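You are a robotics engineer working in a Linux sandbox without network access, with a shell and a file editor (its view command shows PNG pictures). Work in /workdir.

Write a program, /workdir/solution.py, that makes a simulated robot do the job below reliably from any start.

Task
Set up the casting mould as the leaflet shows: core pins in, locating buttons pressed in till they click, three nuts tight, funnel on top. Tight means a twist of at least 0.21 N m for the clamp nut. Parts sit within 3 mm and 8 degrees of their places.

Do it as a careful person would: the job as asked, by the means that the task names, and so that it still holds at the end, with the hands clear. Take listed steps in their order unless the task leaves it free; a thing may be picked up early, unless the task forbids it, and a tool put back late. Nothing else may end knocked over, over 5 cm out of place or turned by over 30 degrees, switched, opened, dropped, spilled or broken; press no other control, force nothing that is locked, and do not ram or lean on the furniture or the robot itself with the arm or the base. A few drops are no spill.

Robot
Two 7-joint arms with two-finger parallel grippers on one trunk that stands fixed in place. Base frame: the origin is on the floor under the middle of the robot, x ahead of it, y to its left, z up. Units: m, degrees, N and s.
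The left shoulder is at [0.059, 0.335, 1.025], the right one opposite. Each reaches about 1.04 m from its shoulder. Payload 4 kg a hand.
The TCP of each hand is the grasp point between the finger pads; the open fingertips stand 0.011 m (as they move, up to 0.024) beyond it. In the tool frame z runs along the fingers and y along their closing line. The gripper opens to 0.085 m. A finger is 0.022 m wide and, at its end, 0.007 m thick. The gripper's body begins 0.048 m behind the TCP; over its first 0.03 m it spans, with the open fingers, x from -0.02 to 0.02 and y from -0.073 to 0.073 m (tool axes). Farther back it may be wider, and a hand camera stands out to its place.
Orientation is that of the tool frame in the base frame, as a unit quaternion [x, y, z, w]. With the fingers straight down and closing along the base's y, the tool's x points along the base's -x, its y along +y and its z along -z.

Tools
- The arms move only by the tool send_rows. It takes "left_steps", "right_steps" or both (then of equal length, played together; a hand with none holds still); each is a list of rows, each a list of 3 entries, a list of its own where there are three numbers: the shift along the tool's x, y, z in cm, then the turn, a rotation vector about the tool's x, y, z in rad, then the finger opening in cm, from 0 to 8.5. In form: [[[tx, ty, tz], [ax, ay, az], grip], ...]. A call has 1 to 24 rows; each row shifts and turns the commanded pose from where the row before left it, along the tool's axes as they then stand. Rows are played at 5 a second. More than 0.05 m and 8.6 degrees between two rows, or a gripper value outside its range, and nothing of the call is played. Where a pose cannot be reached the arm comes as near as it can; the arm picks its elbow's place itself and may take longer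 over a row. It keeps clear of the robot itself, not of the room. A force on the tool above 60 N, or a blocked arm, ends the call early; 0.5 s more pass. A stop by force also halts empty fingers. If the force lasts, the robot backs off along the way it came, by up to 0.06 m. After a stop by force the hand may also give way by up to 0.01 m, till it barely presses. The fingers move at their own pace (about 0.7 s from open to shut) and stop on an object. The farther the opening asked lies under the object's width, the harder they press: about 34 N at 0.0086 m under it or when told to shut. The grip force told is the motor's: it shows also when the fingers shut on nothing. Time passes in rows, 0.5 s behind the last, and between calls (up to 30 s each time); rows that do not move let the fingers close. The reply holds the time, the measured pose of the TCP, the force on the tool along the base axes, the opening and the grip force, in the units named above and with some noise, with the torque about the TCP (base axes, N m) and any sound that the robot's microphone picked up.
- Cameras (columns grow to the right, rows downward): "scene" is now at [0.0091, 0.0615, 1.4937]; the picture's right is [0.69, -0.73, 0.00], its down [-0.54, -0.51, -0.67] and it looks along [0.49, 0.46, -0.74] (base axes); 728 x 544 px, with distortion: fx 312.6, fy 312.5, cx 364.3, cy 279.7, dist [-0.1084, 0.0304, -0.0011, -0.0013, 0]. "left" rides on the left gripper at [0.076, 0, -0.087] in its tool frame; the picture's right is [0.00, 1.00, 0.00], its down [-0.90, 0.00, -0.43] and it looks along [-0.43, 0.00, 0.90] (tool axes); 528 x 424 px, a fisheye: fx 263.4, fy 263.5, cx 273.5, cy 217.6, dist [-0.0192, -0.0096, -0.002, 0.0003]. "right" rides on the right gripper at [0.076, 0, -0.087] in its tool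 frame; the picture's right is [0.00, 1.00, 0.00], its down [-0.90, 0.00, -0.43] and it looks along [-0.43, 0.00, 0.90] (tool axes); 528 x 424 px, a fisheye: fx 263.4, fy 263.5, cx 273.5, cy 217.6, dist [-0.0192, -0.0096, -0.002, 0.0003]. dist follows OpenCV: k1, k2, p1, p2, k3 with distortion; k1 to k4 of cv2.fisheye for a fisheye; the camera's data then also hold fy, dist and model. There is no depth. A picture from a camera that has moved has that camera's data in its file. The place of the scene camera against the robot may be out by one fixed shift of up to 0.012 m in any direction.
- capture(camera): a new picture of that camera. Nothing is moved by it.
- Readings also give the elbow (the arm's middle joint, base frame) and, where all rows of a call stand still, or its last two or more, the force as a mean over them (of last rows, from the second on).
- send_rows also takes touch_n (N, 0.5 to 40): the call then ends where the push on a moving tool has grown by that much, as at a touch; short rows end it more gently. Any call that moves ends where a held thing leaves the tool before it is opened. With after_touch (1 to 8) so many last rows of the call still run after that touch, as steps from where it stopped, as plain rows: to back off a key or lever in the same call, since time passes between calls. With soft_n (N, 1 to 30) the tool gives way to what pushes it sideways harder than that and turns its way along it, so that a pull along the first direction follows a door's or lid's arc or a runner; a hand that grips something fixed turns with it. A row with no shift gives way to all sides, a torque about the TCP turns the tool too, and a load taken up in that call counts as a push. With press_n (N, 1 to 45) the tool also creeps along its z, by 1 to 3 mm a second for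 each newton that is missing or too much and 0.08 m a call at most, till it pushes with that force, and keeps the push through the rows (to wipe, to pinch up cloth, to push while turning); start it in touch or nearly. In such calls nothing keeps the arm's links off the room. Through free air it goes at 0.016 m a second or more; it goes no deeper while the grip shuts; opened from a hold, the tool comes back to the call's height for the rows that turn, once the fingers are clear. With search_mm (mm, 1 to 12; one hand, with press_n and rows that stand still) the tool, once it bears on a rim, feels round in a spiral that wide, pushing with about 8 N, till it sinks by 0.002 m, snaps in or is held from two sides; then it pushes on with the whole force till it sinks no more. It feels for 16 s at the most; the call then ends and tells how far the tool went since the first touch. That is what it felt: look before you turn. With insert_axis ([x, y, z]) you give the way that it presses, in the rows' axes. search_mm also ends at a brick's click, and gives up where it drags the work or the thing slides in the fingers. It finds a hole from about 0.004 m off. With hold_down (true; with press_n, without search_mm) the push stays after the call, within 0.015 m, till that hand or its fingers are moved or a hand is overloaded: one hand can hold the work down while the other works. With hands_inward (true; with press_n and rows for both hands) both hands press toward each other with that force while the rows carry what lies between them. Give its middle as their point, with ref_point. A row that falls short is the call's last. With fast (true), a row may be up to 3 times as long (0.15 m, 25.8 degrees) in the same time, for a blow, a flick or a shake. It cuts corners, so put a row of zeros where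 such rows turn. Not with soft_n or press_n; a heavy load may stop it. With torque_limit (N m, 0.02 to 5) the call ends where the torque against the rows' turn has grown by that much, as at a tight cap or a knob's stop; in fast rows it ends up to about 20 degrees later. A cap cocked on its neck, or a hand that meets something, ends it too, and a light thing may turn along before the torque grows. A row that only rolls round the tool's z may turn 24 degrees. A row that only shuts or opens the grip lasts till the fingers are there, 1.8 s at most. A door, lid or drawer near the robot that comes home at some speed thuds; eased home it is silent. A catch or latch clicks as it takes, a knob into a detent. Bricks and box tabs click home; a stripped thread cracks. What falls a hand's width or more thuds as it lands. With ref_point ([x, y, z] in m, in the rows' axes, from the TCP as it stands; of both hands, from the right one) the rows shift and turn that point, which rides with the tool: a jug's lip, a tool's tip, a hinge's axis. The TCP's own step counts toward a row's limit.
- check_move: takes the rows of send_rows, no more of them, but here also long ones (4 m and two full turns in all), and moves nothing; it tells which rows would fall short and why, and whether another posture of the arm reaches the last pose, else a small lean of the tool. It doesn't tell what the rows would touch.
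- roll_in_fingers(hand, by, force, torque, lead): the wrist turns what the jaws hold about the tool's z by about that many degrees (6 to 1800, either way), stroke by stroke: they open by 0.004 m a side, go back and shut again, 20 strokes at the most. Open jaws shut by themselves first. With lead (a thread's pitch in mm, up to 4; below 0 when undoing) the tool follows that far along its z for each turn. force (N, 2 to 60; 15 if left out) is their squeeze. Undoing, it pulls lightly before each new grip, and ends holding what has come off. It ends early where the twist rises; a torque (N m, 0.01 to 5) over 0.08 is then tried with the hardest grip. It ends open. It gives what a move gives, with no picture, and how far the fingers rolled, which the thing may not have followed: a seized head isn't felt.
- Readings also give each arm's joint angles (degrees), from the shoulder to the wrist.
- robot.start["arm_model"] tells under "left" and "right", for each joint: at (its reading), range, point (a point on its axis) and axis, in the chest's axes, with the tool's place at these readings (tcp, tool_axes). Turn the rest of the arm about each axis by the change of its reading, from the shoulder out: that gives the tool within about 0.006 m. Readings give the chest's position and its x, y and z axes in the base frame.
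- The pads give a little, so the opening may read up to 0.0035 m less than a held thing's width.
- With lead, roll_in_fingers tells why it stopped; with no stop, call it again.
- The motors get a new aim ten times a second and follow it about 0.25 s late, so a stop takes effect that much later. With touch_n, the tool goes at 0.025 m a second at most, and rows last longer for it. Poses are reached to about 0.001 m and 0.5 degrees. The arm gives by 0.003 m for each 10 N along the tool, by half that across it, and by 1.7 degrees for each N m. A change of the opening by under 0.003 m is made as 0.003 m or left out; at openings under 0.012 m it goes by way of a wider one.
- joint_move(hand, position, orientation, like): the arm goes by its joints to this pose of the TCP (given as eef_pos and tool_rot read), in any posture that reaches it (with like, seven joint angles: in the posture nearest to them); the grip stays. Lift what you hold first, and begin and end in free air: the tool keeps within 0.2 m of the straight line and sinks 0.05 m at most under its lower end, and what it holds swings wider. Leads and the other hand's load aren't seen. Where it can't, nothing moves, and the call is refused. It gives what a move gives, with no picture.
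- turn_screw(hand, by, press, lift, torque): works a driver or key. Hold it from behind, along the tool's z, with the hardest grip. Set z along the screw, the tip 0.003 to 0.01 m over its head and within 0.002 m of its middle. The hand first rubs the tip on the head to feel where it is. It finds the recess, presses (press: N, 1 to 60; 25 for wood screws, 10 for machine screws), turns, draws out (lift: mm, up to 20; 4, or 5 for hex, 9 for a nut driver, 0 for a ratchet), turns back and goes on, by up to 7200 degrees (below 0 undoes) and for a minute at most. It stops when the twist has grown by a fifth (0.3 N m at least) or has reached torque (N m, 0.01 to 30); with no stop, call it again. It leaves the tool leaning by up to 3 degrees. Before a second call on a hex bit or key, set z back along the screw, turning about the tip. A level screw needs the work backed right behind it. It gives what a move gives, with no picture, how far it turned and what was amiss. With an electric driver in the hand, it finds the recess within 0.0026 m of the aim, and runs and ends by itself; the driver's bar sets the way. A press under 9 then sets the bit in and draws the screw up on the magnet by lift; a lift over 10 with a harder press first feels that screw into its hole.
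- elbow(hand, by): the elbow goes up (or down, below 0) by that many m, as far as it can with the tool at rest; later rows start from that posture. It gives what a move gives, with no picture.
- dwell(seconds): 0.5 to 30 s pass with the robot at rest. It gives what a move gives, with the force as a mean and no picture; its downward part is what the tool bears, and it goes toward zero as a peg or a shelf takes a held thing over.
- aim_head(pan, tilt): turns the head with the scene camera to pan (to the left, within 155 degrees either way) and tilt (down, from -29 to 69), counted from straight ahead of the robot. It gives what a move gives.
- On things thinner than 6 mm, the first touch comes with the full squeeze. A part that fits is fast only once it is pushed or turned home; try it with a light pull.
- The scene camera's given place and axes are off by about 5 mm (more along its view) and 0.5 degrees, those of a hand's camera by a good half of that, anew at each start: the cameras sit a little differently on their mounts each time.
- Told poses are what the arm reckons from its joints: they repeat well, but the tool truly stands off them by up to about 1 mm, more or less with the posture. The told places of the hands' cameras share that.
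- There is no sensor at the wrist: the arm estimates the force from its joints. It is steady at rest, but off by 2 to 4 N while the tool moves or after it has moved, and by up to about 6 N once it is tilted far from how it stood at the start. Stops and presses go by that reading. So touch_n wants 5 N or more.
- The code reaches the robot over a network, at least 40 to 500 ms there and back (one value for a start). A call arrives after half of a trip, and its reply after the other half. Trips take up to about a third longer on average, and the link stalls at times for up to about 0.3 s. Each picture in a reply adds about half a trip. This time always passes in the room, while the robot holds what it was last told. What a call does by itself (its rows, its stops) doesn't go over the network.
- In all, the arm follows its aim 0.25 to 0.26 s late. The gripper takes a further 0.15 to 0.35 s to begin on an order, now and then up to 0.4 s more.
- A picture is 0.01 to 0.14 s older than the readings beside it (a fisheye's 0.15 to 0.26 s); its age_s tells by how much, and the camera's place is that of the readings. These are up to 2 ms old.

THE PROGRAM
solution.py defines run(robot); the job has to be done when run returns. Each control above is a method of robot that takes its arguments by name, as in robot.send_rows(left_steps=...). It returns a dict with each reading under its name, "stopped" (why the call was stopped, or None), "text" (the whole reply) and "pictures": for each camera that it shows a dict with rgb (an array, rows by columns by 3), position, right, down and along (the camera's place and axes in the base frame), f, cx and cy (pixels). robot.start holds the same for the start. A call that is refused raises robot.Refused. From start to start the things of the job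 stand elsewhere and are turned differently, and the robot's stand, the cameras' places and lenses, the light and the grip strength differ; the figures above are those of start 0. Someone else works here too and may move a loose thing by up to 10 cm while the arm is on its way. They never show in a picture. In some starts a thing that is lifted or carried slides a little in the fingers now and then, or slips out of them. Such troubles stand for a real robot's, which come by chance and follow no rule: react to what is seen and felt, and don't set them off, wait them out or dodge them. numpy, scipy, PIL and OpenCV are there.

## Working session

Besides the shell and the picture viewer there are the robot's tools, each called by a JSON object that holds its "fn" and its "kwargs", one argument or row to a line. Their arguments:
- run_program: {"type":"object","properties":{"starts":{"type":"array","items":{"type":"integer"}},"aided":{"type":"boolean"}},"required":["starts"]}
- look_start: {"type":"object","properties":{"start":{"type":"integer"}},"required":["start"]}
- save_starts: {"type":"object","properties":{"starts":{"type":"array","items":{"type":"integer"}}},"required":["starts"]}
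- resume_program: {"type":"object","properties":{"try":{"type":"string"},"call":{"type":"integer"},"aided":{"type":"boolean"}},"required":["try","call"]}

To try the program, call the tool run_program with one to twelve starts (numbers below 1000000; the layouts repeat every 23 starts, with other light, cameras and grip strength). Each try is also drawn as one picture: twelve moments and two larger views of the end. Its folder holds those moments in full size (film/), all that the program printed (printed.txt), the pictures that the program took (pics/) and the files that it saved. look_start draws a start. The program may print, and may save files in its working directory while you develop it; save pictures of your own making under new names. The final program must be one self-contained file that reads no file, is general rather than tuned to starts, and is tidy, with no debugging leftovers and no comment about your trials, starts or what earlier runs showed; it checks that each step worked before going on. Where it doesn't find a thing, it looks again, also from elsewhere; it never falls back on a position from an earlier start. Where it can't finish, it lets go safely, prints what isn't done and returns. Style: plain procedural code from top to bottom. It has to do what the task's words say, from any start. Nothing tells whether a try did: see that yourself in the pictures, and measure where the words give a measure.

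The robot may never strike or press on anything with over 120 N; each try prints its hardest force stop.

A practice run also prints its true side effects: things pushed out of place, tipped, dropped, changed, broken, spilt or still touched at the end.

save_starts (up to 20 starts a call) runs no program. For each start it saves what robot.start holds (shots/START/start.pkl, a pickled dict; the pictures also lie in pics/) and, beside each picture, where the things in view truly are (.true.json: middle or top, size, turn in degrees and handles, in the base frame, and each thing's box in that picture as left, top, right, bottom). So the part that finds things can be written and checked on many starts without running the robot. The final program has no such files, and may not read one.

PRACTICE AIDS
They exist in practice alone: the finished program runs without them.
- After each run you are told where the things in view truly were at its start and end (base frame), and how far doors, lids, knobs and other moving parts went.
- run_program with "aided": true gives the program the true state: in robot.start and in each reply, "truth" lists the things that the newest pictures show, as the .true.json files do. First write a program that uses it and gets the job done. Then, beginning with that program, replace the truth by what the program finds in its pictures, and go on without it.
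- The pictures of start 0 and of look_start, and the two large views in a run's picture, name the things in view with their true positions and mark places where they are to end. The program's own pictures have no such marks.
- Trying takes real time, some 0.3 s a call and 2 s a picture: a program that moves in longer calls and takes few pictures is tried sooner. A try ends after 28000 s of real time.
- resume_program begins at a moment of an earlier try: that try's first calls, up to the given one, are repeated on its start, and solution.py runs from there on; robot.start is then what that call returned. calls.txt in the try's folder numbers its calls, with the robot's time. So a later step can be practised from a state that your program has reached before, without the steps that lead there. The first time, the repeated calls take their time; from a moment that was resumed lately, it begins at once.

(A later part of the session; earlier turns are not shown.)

```bash
cd /workdir && cat src/40_move.py src/50_camera.py src/60_shapes.py
```

```text
# ---------------------------------------------------------------- moving

def call(control, **arguments):
    reply = getattr(W.robot, control)(**arguments)
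    W.now.update(reply)
    return reply


def measured(hand):
    return np.array(W.now[hand + "_eef_pos"]), Rotation.from_quat(W.now[hand + "_tool_rot"]).as_matrix()


def width(hand):
    return W.now[hand + "_gripper_width"]


def where(hand):
    position, axes = measured(hand)
    yaw = bearing(axes[:, 1]) - 90
    tilt = np.degrees(np.arctan2(axes[:, 2] @ heading(yaw), -axes[2, 2]))
    return unwound(hand, np.r_[position, yaw, tilt])


def rows_through(hand, poses, pace):
    """Rows that lead from the pose last commanded through the poses, pace metres a row at most."""
    position, axes = W.arms[hand].command
    last, rows = np.r_[position, where(hand)[3:]], []
    for pose in poses:
        step = pose - last
        count = int(max(np.linalg.norm(step[:3]) / pace, np.hypot(*step[3:]) / min(8.0, 330 * pace))) + 1
        for k in range(1, count + 1):
            then = last + step * k / count
            turn = Rotation.from_matrix(axes.T @ tool_axes(then)).as_rotvec()
            rows.append([(100 * axes.T @ (then[:3] - position)).tolist(), turn.tolist(), 100 * W.arms[hand].opening])
            position, axes = then[:3], tool_axes(then)
        last = pose
    return rows


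def follow(hand, poses, pace=0.04, **options):
    """Moves in straight lines through the poses. Tells why the move was stopped, if it was."""
    arm = W.arms[hand]
    rows = rows_through(hand, poses, pace) + [[[0, 0, 0], [0, 0, 0], 100 * arm.opening]] * 2
    stopped = None
    for first in range(0, len(rows), 24):
        stopped = call("send_rows", **{hand + "_steps": rows[first:first + 24]}, **options)["stopped"]
        if stopped:
            break
    arm.command = (poses[-1][:3], tool_axes(poses[-1]))
    position, axes = measured(hand)
    if stopped or np.linalg.norm(position - arm.command[0]) > 0.003 or np.abs(axes - arm.command[1]).max() > 0.03:
        arm.command = (position, axes)
    return stopped


def settle(hand, pose, within=0.00035):
    """Goes to the pose and trims away what the joints' friction leaves."""
    arm = W.arms[hand]
    follow(hand, [pose], pace=0.02)
    for _ in range(4):
        position, axes = measured(hand)
        if np.linalg.norm(position - pose[:3]) < within:
            break
        arm.command = (arm.command[0] + 0.8 * (position - pose[:3]), arm.command[1])
        follow(hand, [pose])


def set_opening(hand, opening):
    W.arms[hand].opening = opening
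    call("send_rows", **{hand + "_steps": [[[0, 0, 0], [0, 0, 0], 100 * opening]]})


def swing_to(hand, pose):
    """Moves by the joints, into the elbow-up posture that the plans assume."""
    call("joint_move", hand=hand, position=pose[:3].tolist(), like=posture(hand, pose).joints.tolist(),
         orientation=Rotation.from_matrix(tool_axes(pose)).as_quat().tolist())
    W.arms[hand].command = measured(hand)


def rest_pose(hand):
    side = 1 if hand == "left" else -1
    place = W.arms[hand].shoulder + 0.36 * heading(40 * side) + 0.2 * UP
    return unwound(hand, np.r_[place, -10 * side, 0])


# ---------------------------------------------------------------- cameras

def make_view(picture, hand=None, tool=None, opening=WIDE):
    """A picture with its lens and place; the pixels that the hand or the lens' rim hide are marked."""
    view = Record(hand=hand, lens=picture, rgb=picture["rgb"].astype(np.float32), channels={}, tool=tool,
                  told=(np.array(picture["position"], float),
                        np.array([picture["right"], picture["down"], picture["along"]], float).T))
    usable = np.ones(view.rgb.shape[:2], np.uint8)
    if hand:
        rows, columns = np.indices(usable.shape)
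        usable[np.hypot(columns - columns.mean(), rows - rows.mean()) > 0.5 * usable.shape[1]] = 0
        balls = hand_balls(opening)
        balls = balls[balls[:, 2] > -0.09]
        centres = balls[:, :3] @ tool[1].T + tool[0]
        sizes = 1.1 * picture["f"] * balls[:, 3] / np.linalg.norm(centres - eye(view)[0], axis=1)
        for pixel, size in zip(project(view, centres), sizes):
            cv2.circle(usable, (round(pixel[0]), round(pixel[1])), round(size) + 3, 0, -1)
    usable[:2] = usable[-2:] = usable[:, :2] = usable[:, -2:] = 0
    view.usable = usable
    return view


def capture(hand):
    """A picture from a hand's camera, once the arm has come to rest."""
    call("dwell", seconds=0.5)
    return make_view(W.robot.capture(camera=hand)["pictures"][hand], hand, measured(hand), width(hand))


def eye(view, fix=None):
    """Place and axes of the camera, with the error of its mount taken out."""
    position, axes = view.told
    if fix is None and view.hand:
        fix = W.arms[view.hand].camera_fix
    return view.told if fix is None else (position + axes @ fix[:3], axes @ turn_by(fix[3:6]))


def lens_radius(lens, angle):
    """Distance from the picture's middle, in focal lengths, of a ray at this angle to the axis."""
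    k = lens["dist"]
    if lens["model"] == "fisheye":
        return angle * np.polyval([k[3], k[2], k[1], k[0], 1], angle ** 2)
    slope = np.tan(np.minimum(angle, 1.3))
    return slope * np.polyval([k[4], k[1], k[0], 1], slope ** 2)


def project(view, points):
    position, axes = eye(view)
    local = (points - position) @ axes
    aside = np.hypot(local[..., 0], local[..., 1]) + 1e-12
    lens = view.lens
    scale = lens_radius(lens, np.minimum(np.arctan2(aside, local[..., 2]), 1.5)) / aside
    return local[..., :2] * scale[..., None] * [lens["f"], lens["fy"]] + [lens["cx"], lens["cy"]]


def on_level(view, pixels, z, fix=None):
    """Where the rays through the pixels meet the level plane at height z."""
    lens = view.lens
    flat = (pixels - np.array([lens["cx"], lens["cy"]])) / [lens["f"], lens["fy"]]
    angles = np.linspace(0, 1.25, 500)
    angle = np.interp(np.linalg.norm(flat, axis=-1), lens_radius(lens, angles), angles)[..., None]
    position, axes = eye(view, fix)
    ray = np.concatenate([unit(flat) * np.sin(angle), np.cos(angle)], -1) @ axes.T
    return position + ray * ((z - position[2]) / np.minimum(ray[..., 2:], -1e-3))


def sample(image, pixels, method=cv2.INTER_LINEAR):
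    return cv2.remap(image, pixels.astype(np.float32), None, method)


def level_grid(centre, z, half, step):
    offsets = np.arange(-half, half, step)
    x, y = np.meshgrid(centre[0] + offsets, centre[1] + offsets)
    return np.stack([x, y, np.full_like(x, z)], -1)


def from_above(view, grid):
    """The picture laid onto a level grid, and which of its cells the picture shows."""
    pixels = project(view, grid)
    return sample(view.rgb, pixels, cv2.INTER_CUBIC), sample(view.usable, pixels, cv2.INTER_NEAREST) > 0


def blur(image, sigma):
    return cv2.GaussianBlur(np.asarray(image, np.float32), (0, 0), sigma)


def balance(view):
    """Scales the colours so that the grey bench top reads 1 in each."""
    colours, shown = from_above(view, level_grid(W.middle, W.top, 0.25, 0.005))
    colours = colours[shown] if shown.sum() > 200 else view.rgb[view.usable > 0]
    greyish = colours[np.ptp(colours, axis=1) < 0.3 * colours.max(1)]
    typical = np.median(greyish.mean(1))
    view.rgb = view.rgb / np.median(greyish[np.abs(greyish.mean(1) - typical) < 0.3 * typical], axis=0)
    view.rgb, view.channels = view.rgb.astype(np.float32), {}
    return view


def grain(view, grid, step):
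    """The bench's fine pattern as seen from above, and where there is nothing but that pattern."""
    colours, shown = from_above(view, grid)
    light = np.log(np.maximum(colours.mean(2), 0.05))
    pattern = blur(light, 0.0008 / step) - blur(light, 0.004 / step)
    smooth = blur(colours, 0.002 / step)
    plain = shown & (np.abs(pattern) < 0.2) & (np.ptp(smooth, axis=2) < 0.17 * smooth.mean(2))
    plain &= (smooth.mean(2) > 0.55) & (smooth.mean(2) < 1.35)
    size = int(0.008 / step) | 1
    return pattern, cv2.erode(plain.astype(np.uint8), np.ones((size, size))) > 0


def match_grain(views, step, reach):
    """Pixel pairs of the same bench spot in two views each."""
    grid = level_grid(W.middle, W.top, 0.42, step)
    grains = [grain(view, grid, step) for view in views]
    half, slack, matches = 14, int(reach / step) + 1, []
    spots = range(half + slack, len(grid) - half - slack, 2 * half - 6)
    for i, j in combinations(range(len(views)), 2):
        (first, first_plain), (second, second_plain) = grains[i], grains[j]
        pairs = []
        for row, column in product(spots, spots):
            patch = np.s_[row - half:row + half + 1, column - half:column + half + 1]
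            if not (first_plain[patch].all() and second_plain[patch].mean() > 0.9):
                continue
            around = second[row - half - slack:row + half + slack + 1, column - half - slack:column + half + slack + 1]
            likeness = cv2.matchTemplate(around, first[patch], cv2.TM_CCOEFF_NORMED)
            _, best, _, (x, y) = cv2.minMaxLoc(likeness)
            if best > 0.5 and 0 < x < 2 * slack and 0 < y < 2 * slack:
                shift = [x + peak(*likeness[y, x - 1:x + 2]) - slack, y + peak(*likeness[y - 1:y + 2, x]) - slack, 0]
                pairs.append([grid[row, column], grid[row, column] + step * np.array(shift)])
        if pairs:
            pairs = np.array(pairs)
            matches.append((views[i], views[j], project(views[i], pairs[:, 0]), project(views[j], pairs[:, 1])))
    return matches


def peak(before, at, after):
    """Offset of a parabola's top from the middle of three samples."""
    return np.clip(0.5 * (before - after) / np.minimum(before - 2 * at + after, -1e-9), -1, 1)


def calibrate(hand, views, step, reach):
    """Finds the camera's mounting error and the bench's height that make the views agree."""
    arm = W.arms[hand]
    matches = match_grain(views, step, reach)
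    if sum(len(match[2]) for match in matches) < 25:
        raise Trouble("too little of the bench top is seen to set the camera by")

    def errors(x):
        apart = [(on_level(a, in_a, x[6], x) - on_level(b, in_b, x[6], x))[:, :2] for a, b, in_a, in_b in matches]
        return np.r_[np.concatenate(apart).ravel() / (0.25 * step), x[:3] / 0.004, x[3:6] / 0.008]

    guess = np.r_[np.zeros(6) if arm.camera_fix is None else arm.camera_fix, W.top]
    result = least_squares(errors, guess, loss="soft_l1", x_scale=0.001)
    result = least_squares(errors, result.x, loss="cauchy", x_scale=0.001)
    arm.camera_fix, W.top = result.x[:6], result.x[6]
    return len(result.fun) // 2, np.median(np.abs(result.fun)) * 0.25 * step


# ---------------------------------------------------------------- the parts' shapes

STUD_CIRCLE, BUTTON_CIRCLE, PIN_CIRCLE = 0.064, 0.039, 0.0358
TABLE_TOP, STUD_TOP, HALF, PLATE, RACK_TOP = 0.014, 0.074, 0.016, 0.008, 0.016
SHANK, SPIGOT = 0.008, 0.011
LEAFLET_WIDTH, LEAFLET_HEIGHT, LEAFLET_DEPTH = 0.42, 0.265, 0.134
THIRDS = np.array([0.0, 120.0, 240.0])
RACK_HOLES = np.array([[x, y, RACK_TOP] for y in (-0.021, 0.021) for x in (-0.045, 0, 0.045)])


def wall(centre, radius, low, high, hole=False, sign=1, arc=(0, 360)):
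    """Points along an upright round wall: rows of x, y, low, high, outward x and y, sign of the contrast."""
    count = max(10, int(np.radians(arc[1] - arc[0]) * radius / 0.004))
    out = heading(arc[0] + (np.arange(count) + 0.5) * (arc[1] - arc[0]) / count)[:, :2]
    return np.c_[centre[:2] + radius * out, np.tile([low, high], (count, 1)), -out if hole else out, [sign] * count]


def straight_wall(start, end, low, high):
    """Like wall(), for a flat face that has the part on its left."""
    count = int(gap(start, end) / 0.004)
    out = unit(np.array([end[1] - start[1], start[0] - end[0]]))
    return np.c_[np.linspace(start[:2], end[:2], count), np.tile([low, high, *out, 1], (count, 1))]


def holes(circle, first, radius, z, sign=1):
    return [wall(circle * heading(a), radius, z, z, True, sign) for a in first + THIRDS]


def lathe(*profile, at=(0, 0, 0)):
    """A convex turned piece from (radius, height) pairs in mm, from the bottom up."""
    profile = [(0, profile[0][1]), *profile, (0, profile[-1][1])]
    return Record(at=np.array(at, float), profile=np.array(profile) / 1000)


def shape(channel, radius, height, walls=(), pieces=(), sign=1, contrast=0.1, period=120):
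    return Record(channel=channel, radius=radius, height=height, pieces=pieces, sign=sign, contrast=contrast,
                  period=period, walls=np.vstack(walls) if walls else np.zeros((0, 7)))


def plate_walls():
    walls = [wall(0 * UP, 0.0182, 0, PLATE, True)]
    for a in THIRDS:
        along, across = heading(a), 0.011 * heading(a + 90)
        walls += [wall(STUD_CIRCLE * along, 0.011, 0, PLATE, arc=(a - 90, a + 90)),
                  wall(STUD_CIRCLE * along, 0.0045, PLATE, PLATE, True),
                  wall(0 * UP, 0.031, 0, PLATE, arc=(a + 28, a + 92)),
                  straight_wall(0.033 * along - across, STUD_CIRCLE * along - across, 0, PLATE),
                  straight_wall(STUD_CIRCLE * along + across, 0.033 * along + across, 0, PLATE)]
    return walls


def rack_walls():
    corners = np.array([[1, 1], [-1, 1], [-1, -1], [1, -1], [1, 1]]) * [0.066, 0.036]
    return ([straight_wall(a, b, 0, RACK_TOP) for a, b in zip(corners, corners[1:])]
            + [wall(hole, 0.0047, RACK_TOP, RACK_TOP, True) for hole in RACK_HOLES])


def studs(lowest):
    return [lathe((4, 1000 * lowest), (4, 70), (3, 74), at=STUD_CIRCLE * heading(a)) for a in THIRDS]


SHAPES = {
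    "table": shape("light", 0.08, TABLE_TOP, [wall(0 * UP, 0.08, TABLE_TOP, TABLE_TOP, sign=0)], studs(0.016),
                   sign=0, contrast=0.05),
    "lower": shape("red", 0.075, HALF, [wall(0 * UP, 0.075, 0, HALF), wall(0 * UP, 0.0175, HALF, HALF, True),
                                        *holes(STUD_CIRCLE, 0, 0.0045, HALF), *holes(BUTTON_CIRCLE, 0, 0.0045, HALF),
                                        *holes(PIN_CIRCLE, 60, 0.0045, HALF)]),
    "upper": shape("dark", 0.075, HALF, [wall(0 * UP, 0.075, 0, HALF), wall(0 * UP, 0.0175, HALF, HALF, True, -1),
                                         *holes(STUD_CIRCLE, 0, 0.0045, HALF, -1),
                                         *holes(BUTTON_CIRCLE, 0, 0.0072, HALF, -1),
                                         *holes(PIN_CIRCLE, 60, 0.0072, HALF, -1)]),
    "plate": shape("blue", 0.075, PLATE, plate_walls()),
    "rack": shape("red", 0.077, RACK_TOP, rack_walls(), contrast=0.05, period=180),
    "funnel": shape("ivory", 0.027, 0.046, pieces=[lathe((16, 0), (17, 11)), lathe((20, 11), (27, 21), (27, 46))],
                    contrast=0.05, period=0),
    "nut": shape("yellow", 0.015, 0.014, [wall(0 * UP, 0.0039, 0.014, 0.014, True)],
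                 [lathe((9, 0), (9, 5)), lathe((14.4, 5), (15, 5.6), (15, 13.4), (14.4, 14))], period=0),
    "pin": shape("yellow", 0.0065, 0.024, period=0,
                 pieces=[lathe((3, 0), (4, 2.5), (4, 8)), lathe((6.2, 8), (6.2, 18), (4.3, 24))]),
    "button": shape("light", 0.0065, 0.02, sign=0, contrast=0.06, period=0,
                    pieces=[lathe((2.8, 0), (3.9, 2), (3.9, 8)), lathe((6.1, 8), (6.1, 14.5), (3.8, 20))]),
}


def part(kind, position, axes=None):
    """A part's origin is the middle of its underside, and its z points up when it stands as in the mould."""
    return Record(kind=kind, shape=SHAPES[kind], position=np.array(position, float),
                  axes=np.eye(3) if axes is None else axes, score=0.0, seated=False)


def middle(thing):
    return thing.position + thing.axes[:, 2] * thing.shape.height / 2


def yaw_of(thing):
    return bearing(thing.axes[:, 0])


def lying(thing):
    return abs(thing.axes[2, 2]) < 0.7
```

```bash
cd /workdir && cat src/65_fit.py src/70_find.py
```

```text
# ---------------------------------------------------------------- fitting shapes to pictures

def channel(view, name):
    """An image in which a part of that colour is brighter than what lies around it."""
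    if name not in view.channels:
        red, green, blue = np.moveaxis(blur(view.rgb, 0.6), 2, 0)
        light = (red + green + blue) / 3
        yellow = ((red + green) / 2 - blue) / (light + 0.3)
        view.channels[name] = {"red": red - (green + blue) / 2, "blue": blue - red, "yellow": yellow,
                               "ivory": 3 * yellow, "light": np.log(light + 0.1),
                               "dark": -np.log(light + 0.05)}[name]
    return view.channels[name]


def lathe_outline(piece, camera):
    """Points and outward normals along the outline of a turned piece, all in the part's frame."""
    camera = camera - piece.at
    radius, height = piece.profile.T
    slope = unit(np.c_[np.diff(height), -np.diff(radius)])

    def ring(k, angles):
        out = heading(angles)
        facing = [(slope[j, 0] * (out @ camera - radius[k]) + slope[j, 1] * (camera[2] - height[k])) for j in (k - 1, k)]
        normals = [slope[j, 0] * out + slope[j, 1] * UP for j in (k - 1, k)]
        normal = np.abs(facing[1])[:, None] * normals[0] + np.abs(facing[0])[:, None] * normals[1]
        return np.c_[radius[k] * out + height[k] * UP, unit(normal)][facing[0] * facing[1] < 0]

    spacing = 0.0012 if radius.max() < 0.01 else 0.0025
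    found = [ring(k, np.arange(0, 360, np.degrees(spacing / radius[k]))) for k in range(1, len(radius) - 1)]
    for k in range(1, len(radius) - 2):
        cosine = (radius[k] - slope[k, 1] * (camera[2] - height[k]) / slope[k, 0]) / np.hypot(*camera[:2])
        count = int(gap(piece.profile[k], piece.profile[k + 1]) / spacing)
        steps = piece.profile[k] + np.outer((np.arange(count) + 0.5) / max(count, 1), piece.profile[k + 1] - piece.profile[k])
        for side in (-1, 1) if abs(cosine) < 1 else ():
            out = heading(bearing(camera) + side * np.degrees(np.arccos(cosine)))
            found.append(np.c_[steps[:, :1] * out + steps[:, 1:] * UP, np.tile(slope[k, 0] * out + slope[k, 1] * UP, (count, 1))])
    found = np.vstack(found)
    return found[:, :3] + piece.at, found[:, 3:]


def overlaps(piece, points, camera):
    """Which of the lines of sight to the points pass through the piece."""
    sight = unit(points - camera)
    centre = piece.at + piece.profile[:, 1].mean() * UP
    size = np.hypot(piece.profile[:, 0].max(), np.ptp(piece.profile[:, 1]) / 2)
    along = (sight @ (centre - camera))[:, None] + np.linspace(-size, size, 41)
    probes = camera + sight[:, None] * along[..., None] - piece.at
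    allowed = np.interp(probes[..., 2], piece.profile[1:-1, 1], piece.profile[1:-1, 0], left=-1, right=-1)
    return (np.hypot(probes[..., 0], probes[..., 1]) < allowed + 0.0003).any(1)


def outline(thing, view, solids=()):
    """The part's visible edges: points, their pixels, outward directions in the picture, signs of contrast."""
    form, position = thing.shape, eye(view)[0]
    camera = (position - thing.position) @ thing.axes
    walls = form.walls
    seen = ((camera[:2] - walls[:, :2]) * walls[:, 4:6]).sum(1) > 0
    points = np.c_[walls[:, :2], np.where(seen, walls[:, 2], walls[:, 3])]
    out = np.c_[walls[:, 4:6], np.zeros(len(walls))]
    normals = unit(np.cross(np.cross(UP, out), points - camera))
    normals *= np.sign((normals * out).sum(1))[:, None]
    edges = [np.c_[points, normals, walls[:, 6]]]
    for piece in form.pieces:
        points, normals = lathe_outline(piece, camera)
        free = np.ones(len(points), bool)
        for other in form.pieces:
            if other is not piece and gap(other.at, piece.at) < 0.001:
                free &= ~overlaps(other, points, camera)
        edges.append(np.c_[points, normals, np.full(len(points), form.sign)][free])
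    edges = np.vstack(edges)
    points, normals = edges[:, :3] @ thing.axes.T + thing.position, edges[:, 3:6] @ thing.axes.T
    pixels = project(view, points)
    shown = sample(view.usable, pixels[None], cv2.INTER_NEAREST)[0] > 0
    near = [solid for solid in solids if gap(solid, thing.position) < 0.2 and solid[6] > points[:, 2].min()]
    if near:
        probes = points[:, None] + unit(position - points)[:, None] * np.arange(0.003, 0.1, 0.004)[:, None]
        shown &= distances(probes.reshape(-1, 3), near).reshape(len(points), -1).min(1) > 0.0007
    directions = unit(project(view, points + 0.0005 * normals) - pixels)
    return Record(points=points[shown], pixels=pixels[shown], directions=directions[shown], signs=edges[shown, 6],
                  share=shown.mean())


def edge_strength(view, thing, edges, pixels):
    """How sharply the part's colour ends at the pixels (any number of sets of them, in rows)."""
    image = channel(view, thing.shape.channel)
    drop = sample(image, pixels - 0.7 * edges.directions) - sample(image, pixels + 0.7 * edges.directions)
    return np.where(edges.signs == 0, np.abs(drop), drop * edges.signs) / thing.shape.contrast


def moved(thing, shift, rotvec=(0, 0, 0)):
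    """A copy, shifted and turned about its middle."""
    turn, centre = turn_by(rotvec), middle(thing)
    copy = Record(**vars(thing))
    copy.position, copy.axes = centre + shift + turn @ (thing.position - centre), turn @ thing.axes
    return copy


def search(thing, views, reach, step, turns=(0,), solids=()):
    """The best place for the part among level shifts within reach and the given turns."""
    shifts = level_grid([0, 0], 0, reach + step / 2, step).reshape(-1, 3)
    best = (-np.inf, thing)
    for turn in turns:
        trial = moved(thing, 0, np.radians(turn) * UP)
        total, count = np.zeros(len(shifts)), 20
        for view in views:
            edges = outline(trial, view, solids)
            if len(edges.points):
                slide = [(project(view, edges.points + 0.001 * axis) - edges.pixels) / 0.001 for axis in np.eye(3)[:2]]
                pixels = edges.pixels + shifts[:, :1, None] * slide[0] + shifts[:, 1:2, None] * slide[1]
                total += np.tanh(edge_strength(view, trial, edges, pixels)).sum(1)
                count += len(edges.points)
        if total.max() / count > best[0]:
            best = (total.max() / count, moved(trial, shifts[total.argmax()]))
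    best[1].score = best[0]
    return best[1]


def refine(thing, views, freedom, solids=(), frame=np.eye(3), ranges=(4, 3, 2, 1.5, 1.5)):
    """Fits the part to the edges near it. freedom: how far it may shift along and turn about the frame's axes.

    The score is the share of its visible outline that lies on an edge; share is how much of it is visible.
    """
    freedom = np.maximum(np.r_[freedom[:3], np.radians(freedom[3:])], 1e-7)
    so_far = np.zeros(6)
    for reach in ranges:
        offsets = np.arange(-reach - 0.5, reach + 0.6, 0.5)
        rows, misses, weights, shares = [], [], [], [0.0]
        for view in views:
            edges = outline(thing, view, solids)
            shares.append(edges.share)
            if len(edges.points) < 5:
                continue
            strength = edge_strength(view, thing, edges, edges.pixels + offsets[:, None, None] * edges.directions)
            best = 1 + (strength * np.exp(-0.5 * (offsets[:, None] / reach) ** 2))[1:-1].argmax(0)
            around = [strength[best + k, np.arange(len(best))] for k in (-1, 0, 1)]
            misses.append(offsets[best] + 0.5 * peak(*around))
            weights.append(np.clip(around[1], 0, 1) ** 2 * (around[1] >= np.maximum(around[0], around[2])))
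            pull = np.stack([((project(view, edges.points + 1e-4 * axis) - edges.pixels) * edges.directions).sum(1)
                             for axis in np.eye(3)], 1) / 1e-4
            rows.append(np.c_[pull @ frame, np.cross(edges.points - middle(thing), pull) @ frame])
        if not rows:
            thing.score = thing.share = 0.0
            return thing
        rows, misses, weights, step = np.vstack(rows), np.concatenate(misses), np.concatenate(weights), np.zeros(6)
        for _ in range(4):
            trust = weights / (1 + ((misses - rows @ step) / (0.3 * reach)) ** 2)
            step = np.linalg.solve(rows.T @ (rows * trust[:, None]) + np.diag(freedom ** -2),
                                   rows.T @ (trust * misses) - so_far * freedom ** -2)
        so_far += step
        thing = moved(thing, frame @ step[:3], frame @ step[3:])
        thing.score, thing.share = float(np.mean(weights * (np.abs(misses - rows @ step) < 1))), max(shares)
    return thing


# ---------------------------------------------------------------- finding things

def ramp(value, low, high):
    return np.clip((value - low) / (high - low), 0, 1)


def colour_likeness(kind, colours):
    """How much each pixel has the part's colour, from 0 to 1."""
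    red, green, blue = np.moveaxis(np.maximum(colours, 0.02), -1, 0)
    light, warmth, yellowness = (red + green + blue) / 3, 1 - green / red, 1 - blue / green
    if kind == "lower":
        return ramp(warmth, 0.35, 0.48)
    if kind == "upper":
        return ramp(light, 0.6, 0.45) * ramp(np.maximum(abs(warmth), abs(yellowness)), 0.35, 0.25)
    if kind == "plate":
        return ramp(1 - red / blue, 0.3, 0.5)
    if kind == "rack":
        return ramp(warmth, 0.1, 0.17) * ramp(warmth, 0.44, 0.36) * ramp(yellowness, 0.12, 0.22) * ramp(yellowness, 0.62, 0.5)
    if kind == "funnel":
        return ramp(yellowness, 0.04, 0.09) * ramp(yellowness, 0.38, 0.28) * ramp(warmth, 0.16, 0.1)
    if kind in ("nut", "pin"):
        return ramp(yellowness, 0.38, 0.55) * ramp(warmth, 0.5, 0.4)
    return ramp(np.maximum(abs(warmth), abs(yellowness)), 0.2, 0.12) * ramp(light, 0.55, 0.7)


def solids_of(thing):
    """Upright solids that enclose the part."""
    form, at, z = thing.shape, thing.position, thing.position[2]
    if lying(thing):
        return [post(middle(thing), np.hypot(form.radius, form.height / 2), middle(thing)[2] + form.radius)]
    if thing.kind == "table":
        return [post(at, form.radius, z + TABLE_TOP)] + [post(stud, 0.0045, z + STUD_TOP) for stud in stud_places(thing)]
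    if thing.kind == "rack":
        return [block(at, yaw_of(thing), 0.066, 0.036, z + RACK_TOP)]
    if thing.kind == "plate":
        return [post(at, 0.031, z + PLATE)] + [block(at + 0.05 * heading(a), a, 0.025, 0.011, z + PLATE)
                                              for a in yaw_of(thing) + THIRDS]
    return [post(at, form.radius, middle(thing)[2] + form.height / 2)]


def stud_places(table):
    return table.position + STUD_CIRCLE * heading(yaw_of(table) + THIRDS)


def uncovered(view, things):
    """The pixels that show neither the hand nor one of the things."""
    free = view.usable.copy()
    out = heading(np.arange(0, 360, 15))
    for x, y, yaw, length, breadth, radius, top in [solid for thing in things for solid in solids_of(thing)]:
        rim = (np.sign(out) * [length, breadth, 0] + (radius + 0.003) * out) @ turn_z(yaw).T + [x, y, 0]
        pixels = project(view, np.vstack([rim + W.top * UP, rim + (top + 0.002) * UP]))
        cv2.fillConvexPoly(free, cv2.convexHull(pixels.round().astype(np.int32)), 0)
    return free


def local_mean(values, weights, kernel):
    total = cv2.filter2D(weights.astype(np.float32), -1, kernel, borderType=cv2.BORDER_CONSTANT)
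    inside = cv2.filter2D((values * weights).astype(np.float32), -1, kernel, borderType=cv2.BORDER_CONSTANT)
    return inside / np.maximum(total, 0.3 * kernel.sum())


def ring_kernel(inner, outer, step):
    offsets = step * np.arange(-int(outer / step), int(outer / step) + 1)
    radius = np.hypot(offsets, offsets[:, None])
    return ((radius >= inner) & (radius <= outer)).astype(np.float32)


def likeness_map(kind, views, grid, step, known):
    """How much the part's look is seen around each cell of the grid."""
    total, count = np.zeros(grid.shape[:2]), np.zeros(grid.shape[:2])
    for view in views:
        pixels = project(view, grid)
        colours = sample(view.rgb, pixels, cv2.INTER_CUBIC)
        shown = sample(uncovered(view, known), pixels, cv2.INTER_NEAREST) > 0
        likeness = colour_likeness(kind, blur(colours, 0.7))
        if kind in ("table", "button") and (shown & on_bench(grid)).any():
            light = np.log(np.maximum(colours.mean(2), 0.05))
            coarse = 0.006 if kind == "button" else 0.004
            detail = np.abs(blur(light, 0.001 / step) - blur(light * shown, coarse / step) / (blur(shown, coarse / step) + 1e-3))
            detail = blur(detail * shown, 0.004 / step) / (blur(shown, 0.004 / step) + 0.01)
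            detail /= np.median(detail[shown & on_bench(grid)]) + 1e-6
            likeness = ramp(detail, 1.0, 4.0) if kind == "button" else likeness * ramp(detail, 0.9, 0.5)
        weight = shown * (0.3 / np.linalg.norm(grid - eye(view)[0], axis=2)) ** 2
        total, count = total + likeness * weight, count + weight
    likeness, shown = total / np.maximum(count, 1e-6), count > 0
    inner, outer = {"plate": (0.019, 0.029), "rack": (0, 0.04), "funnel": (0, 0.025), "pin": (0, 0.005),
                    "button": (0, 0.007), "nut": (0, 0.014)}.get(kind, (0, 0.075))
    inside = local_mean(likeness, shown, ring_kernel(inner, outer, step))
    around = ring_kernel(outer + 0.006, outer + 0.014, step)
    return inside - 0.5 * local_mean(likeness, shown, around) - (kind == "plate") * local_mean(likeness, shown, ring_kernel(0, 0.012, step))


def candidates(kind, views, centre, reach, known, count=1, base=0.0):
    """The likeliest places of parts of a kind that stand at height base over the bench, each with its likeness."""
    form = SHAPES[kind]
    step = 0.002 if form.radius > 0.02 else 0.0015
    level = {"pin": 0.013, "button": 0.006, "funnel": 0.035}.get(kind, form.height)
    grid = level_grid(centre, W.top + base + level, reach + form.radius + 0.02, step)
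    likeness = likeness_map(kind, views, grid, step, known)
    likeness[~on_bench(grid) | (np.linalg.norm(grid[..., :2] - centre[:2], axis=2) > reach)] = 0
    found = []
    for _ in range(count):
        cell = np.unravel_index(likeness.argmax(), likeness.shape)
        found.append((grid[cell] - level * UP, float(likeness[cell])))
        likeness[np.linalg.norm(grid - grid[cell], axis=2) < max(1.8 * form.radius, 0.02)] = 0
    return found


def on_bench(points, margin=0.0):
    """Which points lie over the open part of the bench top, at least margin from its edge and the leaflet."""
    if W.bench is None:
        return np.ones(points.shape[:-1], bool)
    local = (points - W.bench.centre) @ turn_z(W.bench.yaw)
    inside = (np.abs(local[..., :2]) < W.bench.half - margin).all(-1)
    left, right, foot = W.bench.leaflet
    return inside & ~((local[..., 0] > left - margin) & (local[..., 0] < right + margin) & (local[..., 1] > foot - margin))


def find_leaflet(views, yaw):
    """The middle of the leaflet's foot, a long bright edge that runs the way the rack does, and the bench's yaw."""
    step, best = 0.002, (0, None, None)
    for facing in (yaw, yaw + 180):
        grid = level_grid([0, 0], 0, 0.62, step) @ turn_z(facing).T + np.r_[W.middle[:2], W.top]
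        total, count = np.zeros((2, *grid.shape[:2]))
        for view in views:
            colours, shown = from_above(view, grid)
            light = np.log(np.maximum(blur(colours.min(2), 1), 0.7))
            shown = np.roll(shown, -2, 0) & np.roll(shown, 2, 0)
            total, count = total + shown * np.tanh((np.roll(light, -2, 0) - np.roll(light, 2, 0)) / 0.25), count + shown
        edge = cv2.blur((total / np.maximum(count, 1) - 0.1 * (count > 0)).astype(np.float32), (int(LEAFLET_WIDTH / step), 3))
        edge[:len(edge) // 2] = 0
        best = max(best, (edge.max(), grid[np.unravel_index(edge.argmax(), edge.shape)], facing), key=lambda item: item[0])
    if best[0] < 0.2:
        raise Trouble("the leaflet is not seen")
    return best[1:]


def find_bench(views, foot, yaw):
    """The bench top's rectangle, from where the views agree on its grain."""
    step = 0.0015
    grid = level_grid(W.middle, W.top, 0.62, step)
    slopes, count = np.zeros((2, *grid.shape[:2]), np.float32), np.zeros(grid.shape[:2], np.float32)
    agree, pairs = np.zeros((3, *grid.shape[:2]), np.float32), count.copy()
    for view in views:
        pattern, plain = grain(view, grid, step)
        slope = np.array(np.gradient(pattern)) * plain
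        agree += [slope[0] * slopes[0], slope[1] * slopes[1], (slope[0] * slopes[1] + slope[1] * slopes[0]) / 2]
        pairs, slopes, count = pairs + count * plain, slopes + slope, count + plain
    xx, yy, xy = [blur(term, 5) / (blur(pairs, 5) + 0.2) for term in agree]
    mean, spread = (xx + yy) / 2, np.hypot((xx - yy) / 2, xy)
    speckled = mean - spread
    typical = np.percentile(speckled[np.linalg.norm(grid - W.middle, axis=2) < 0.2], 80)
    granite = (speckled > 0.12 * typical) & (speckled > 0.2 * mean) & (pairs > 0)
    granite = cv2.morphologyEx(granite.astype(np.uint8), cv2.MORPH_OPEN, ring_kernel(0, 0.008, step).astype(np.uint8))
    joined = largest(cv2.dilate(granite, ring_kernel(0, 0.03, step).astype(np.uint8))) & (granite > 0)
    low, high = np.percentile(grid[joined] @ turn_z(yaw), [0.1, 99.9], axis=0)
    high[1] = max(high[1], foot @ heading(yaw + 90) + LEAFLET_DEPTH)
    centre = turn_z(yaw) @ (low + high) / 2
    along, back, _ = (foot - centre) @ turn_z(yaw)
    W.bench = Record(centre=centre, yaw=yaw, half=(high - low)[:2] / 2,
                     leaflet=(along - LEAFLET_WIDTH / 2, along + LEAFLET_WIDTH / 2, back))


def largest(mask):
    count, labels, stats, _ = cv2.connectedComponentsWithStats(mask.astype(np.uint8))
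    if count < 2:
        raise Trouble("the bench or the leaflet is not seen")
    return labels == 1 + stats[1:, cv2.CC_STAT_AREA].argmax()


def furniture():
    """The bench, the leaning leaflet, and a wall taken to stand behind each edge that faces away from the robot."""
    if W.bench is None:
        return [block(W.middle, 0, 3, 3, W.top + LEAFLET_HEIGHT)]
    bench, axes = W.bench, turn_z(W.bench.yaw)
    solids = [block(W.middle, 0, 3, 3, W.top)]
    left, right, foot = bench.leaflet
    for k in range(12):
        depth = 0.2 - LEAFLET_DEPTH * k / 12
        centre = bench.centre + axes @ [(left + right) / 2, foot + 0.2 - depth / 2, 0]
        solids.append(block(centre, bench.yaw, (right - left) / 2, depth / 2, W.top + LEAFLET_HEIGHT * (k + 1) / 12))
    for side in range(4):
        out, reach = heading(bench.yaw + 90 * side), bench.half[side % 2]
        if bench.centre @ out + reach > 0:
            solids.append(block(bench.centre + (reach + 0.525) * out, bench.yaw + 90 * side, 0.5, 2, 3))
    return solids


def solids(*skip):
    """All that the hands must keep clear of; until the parts are found, a layer as high as the studs."""
    unknown = [] if W.things else [block(W.middle, 0, 3, 3, W.top + STUD_TOP)]
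    return furniture() + unknown + [solid for thing in W.things if not any(thing is other for other in skip)
                          for solid in solids_of(thing)]


def red_disc(view):
    """Rough place of the lower mould half from its look and its known size, or None."""
    colours = blur(view.rgb, 1)
    colours = colours / np.median(colours[(view.usable > 0) & (np.ptp(colours, axis=2) < 0.3 * colours.max(2))], axis=0)
    red = (colour_likeness("lower", colours) > 0.5) & (view.usable > 0) & (colours[..., 0] > 0.3)
    red = cv2.morphologyEx(red.astype(np.uint8), cv2.MORPH_CLOSE, np.ones((5, 5)))
    if red.sum() < 400:
        return None
    rim = cv2.convexHull(cv2.findNonZero(largest(red).astype(np.uint8)))[:, 0]
    if cv2.contourArea(rim) < 400 or not cv2.erode(view.usable, np.ones((5, 5)))[rim[:, 1], rim[:, 0]].all():
        return None
    camera = eye(view)[0]
    spots = on_level(view, rim.astype(float), camera[2] - 1) - camera
    centre, sides, _ = cv2.minAreaRect(spots[:, :2].astype(np.float32))
    across = np.ptp(spots @ heading(bearing(centre) + 90))
    if min(sides) < 0.7 * max(sides):
        return None
    return camera + np.r_[centre, -1] * 2 * SHAPES["lower"].radius / across - HALF / 2 * UP
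```

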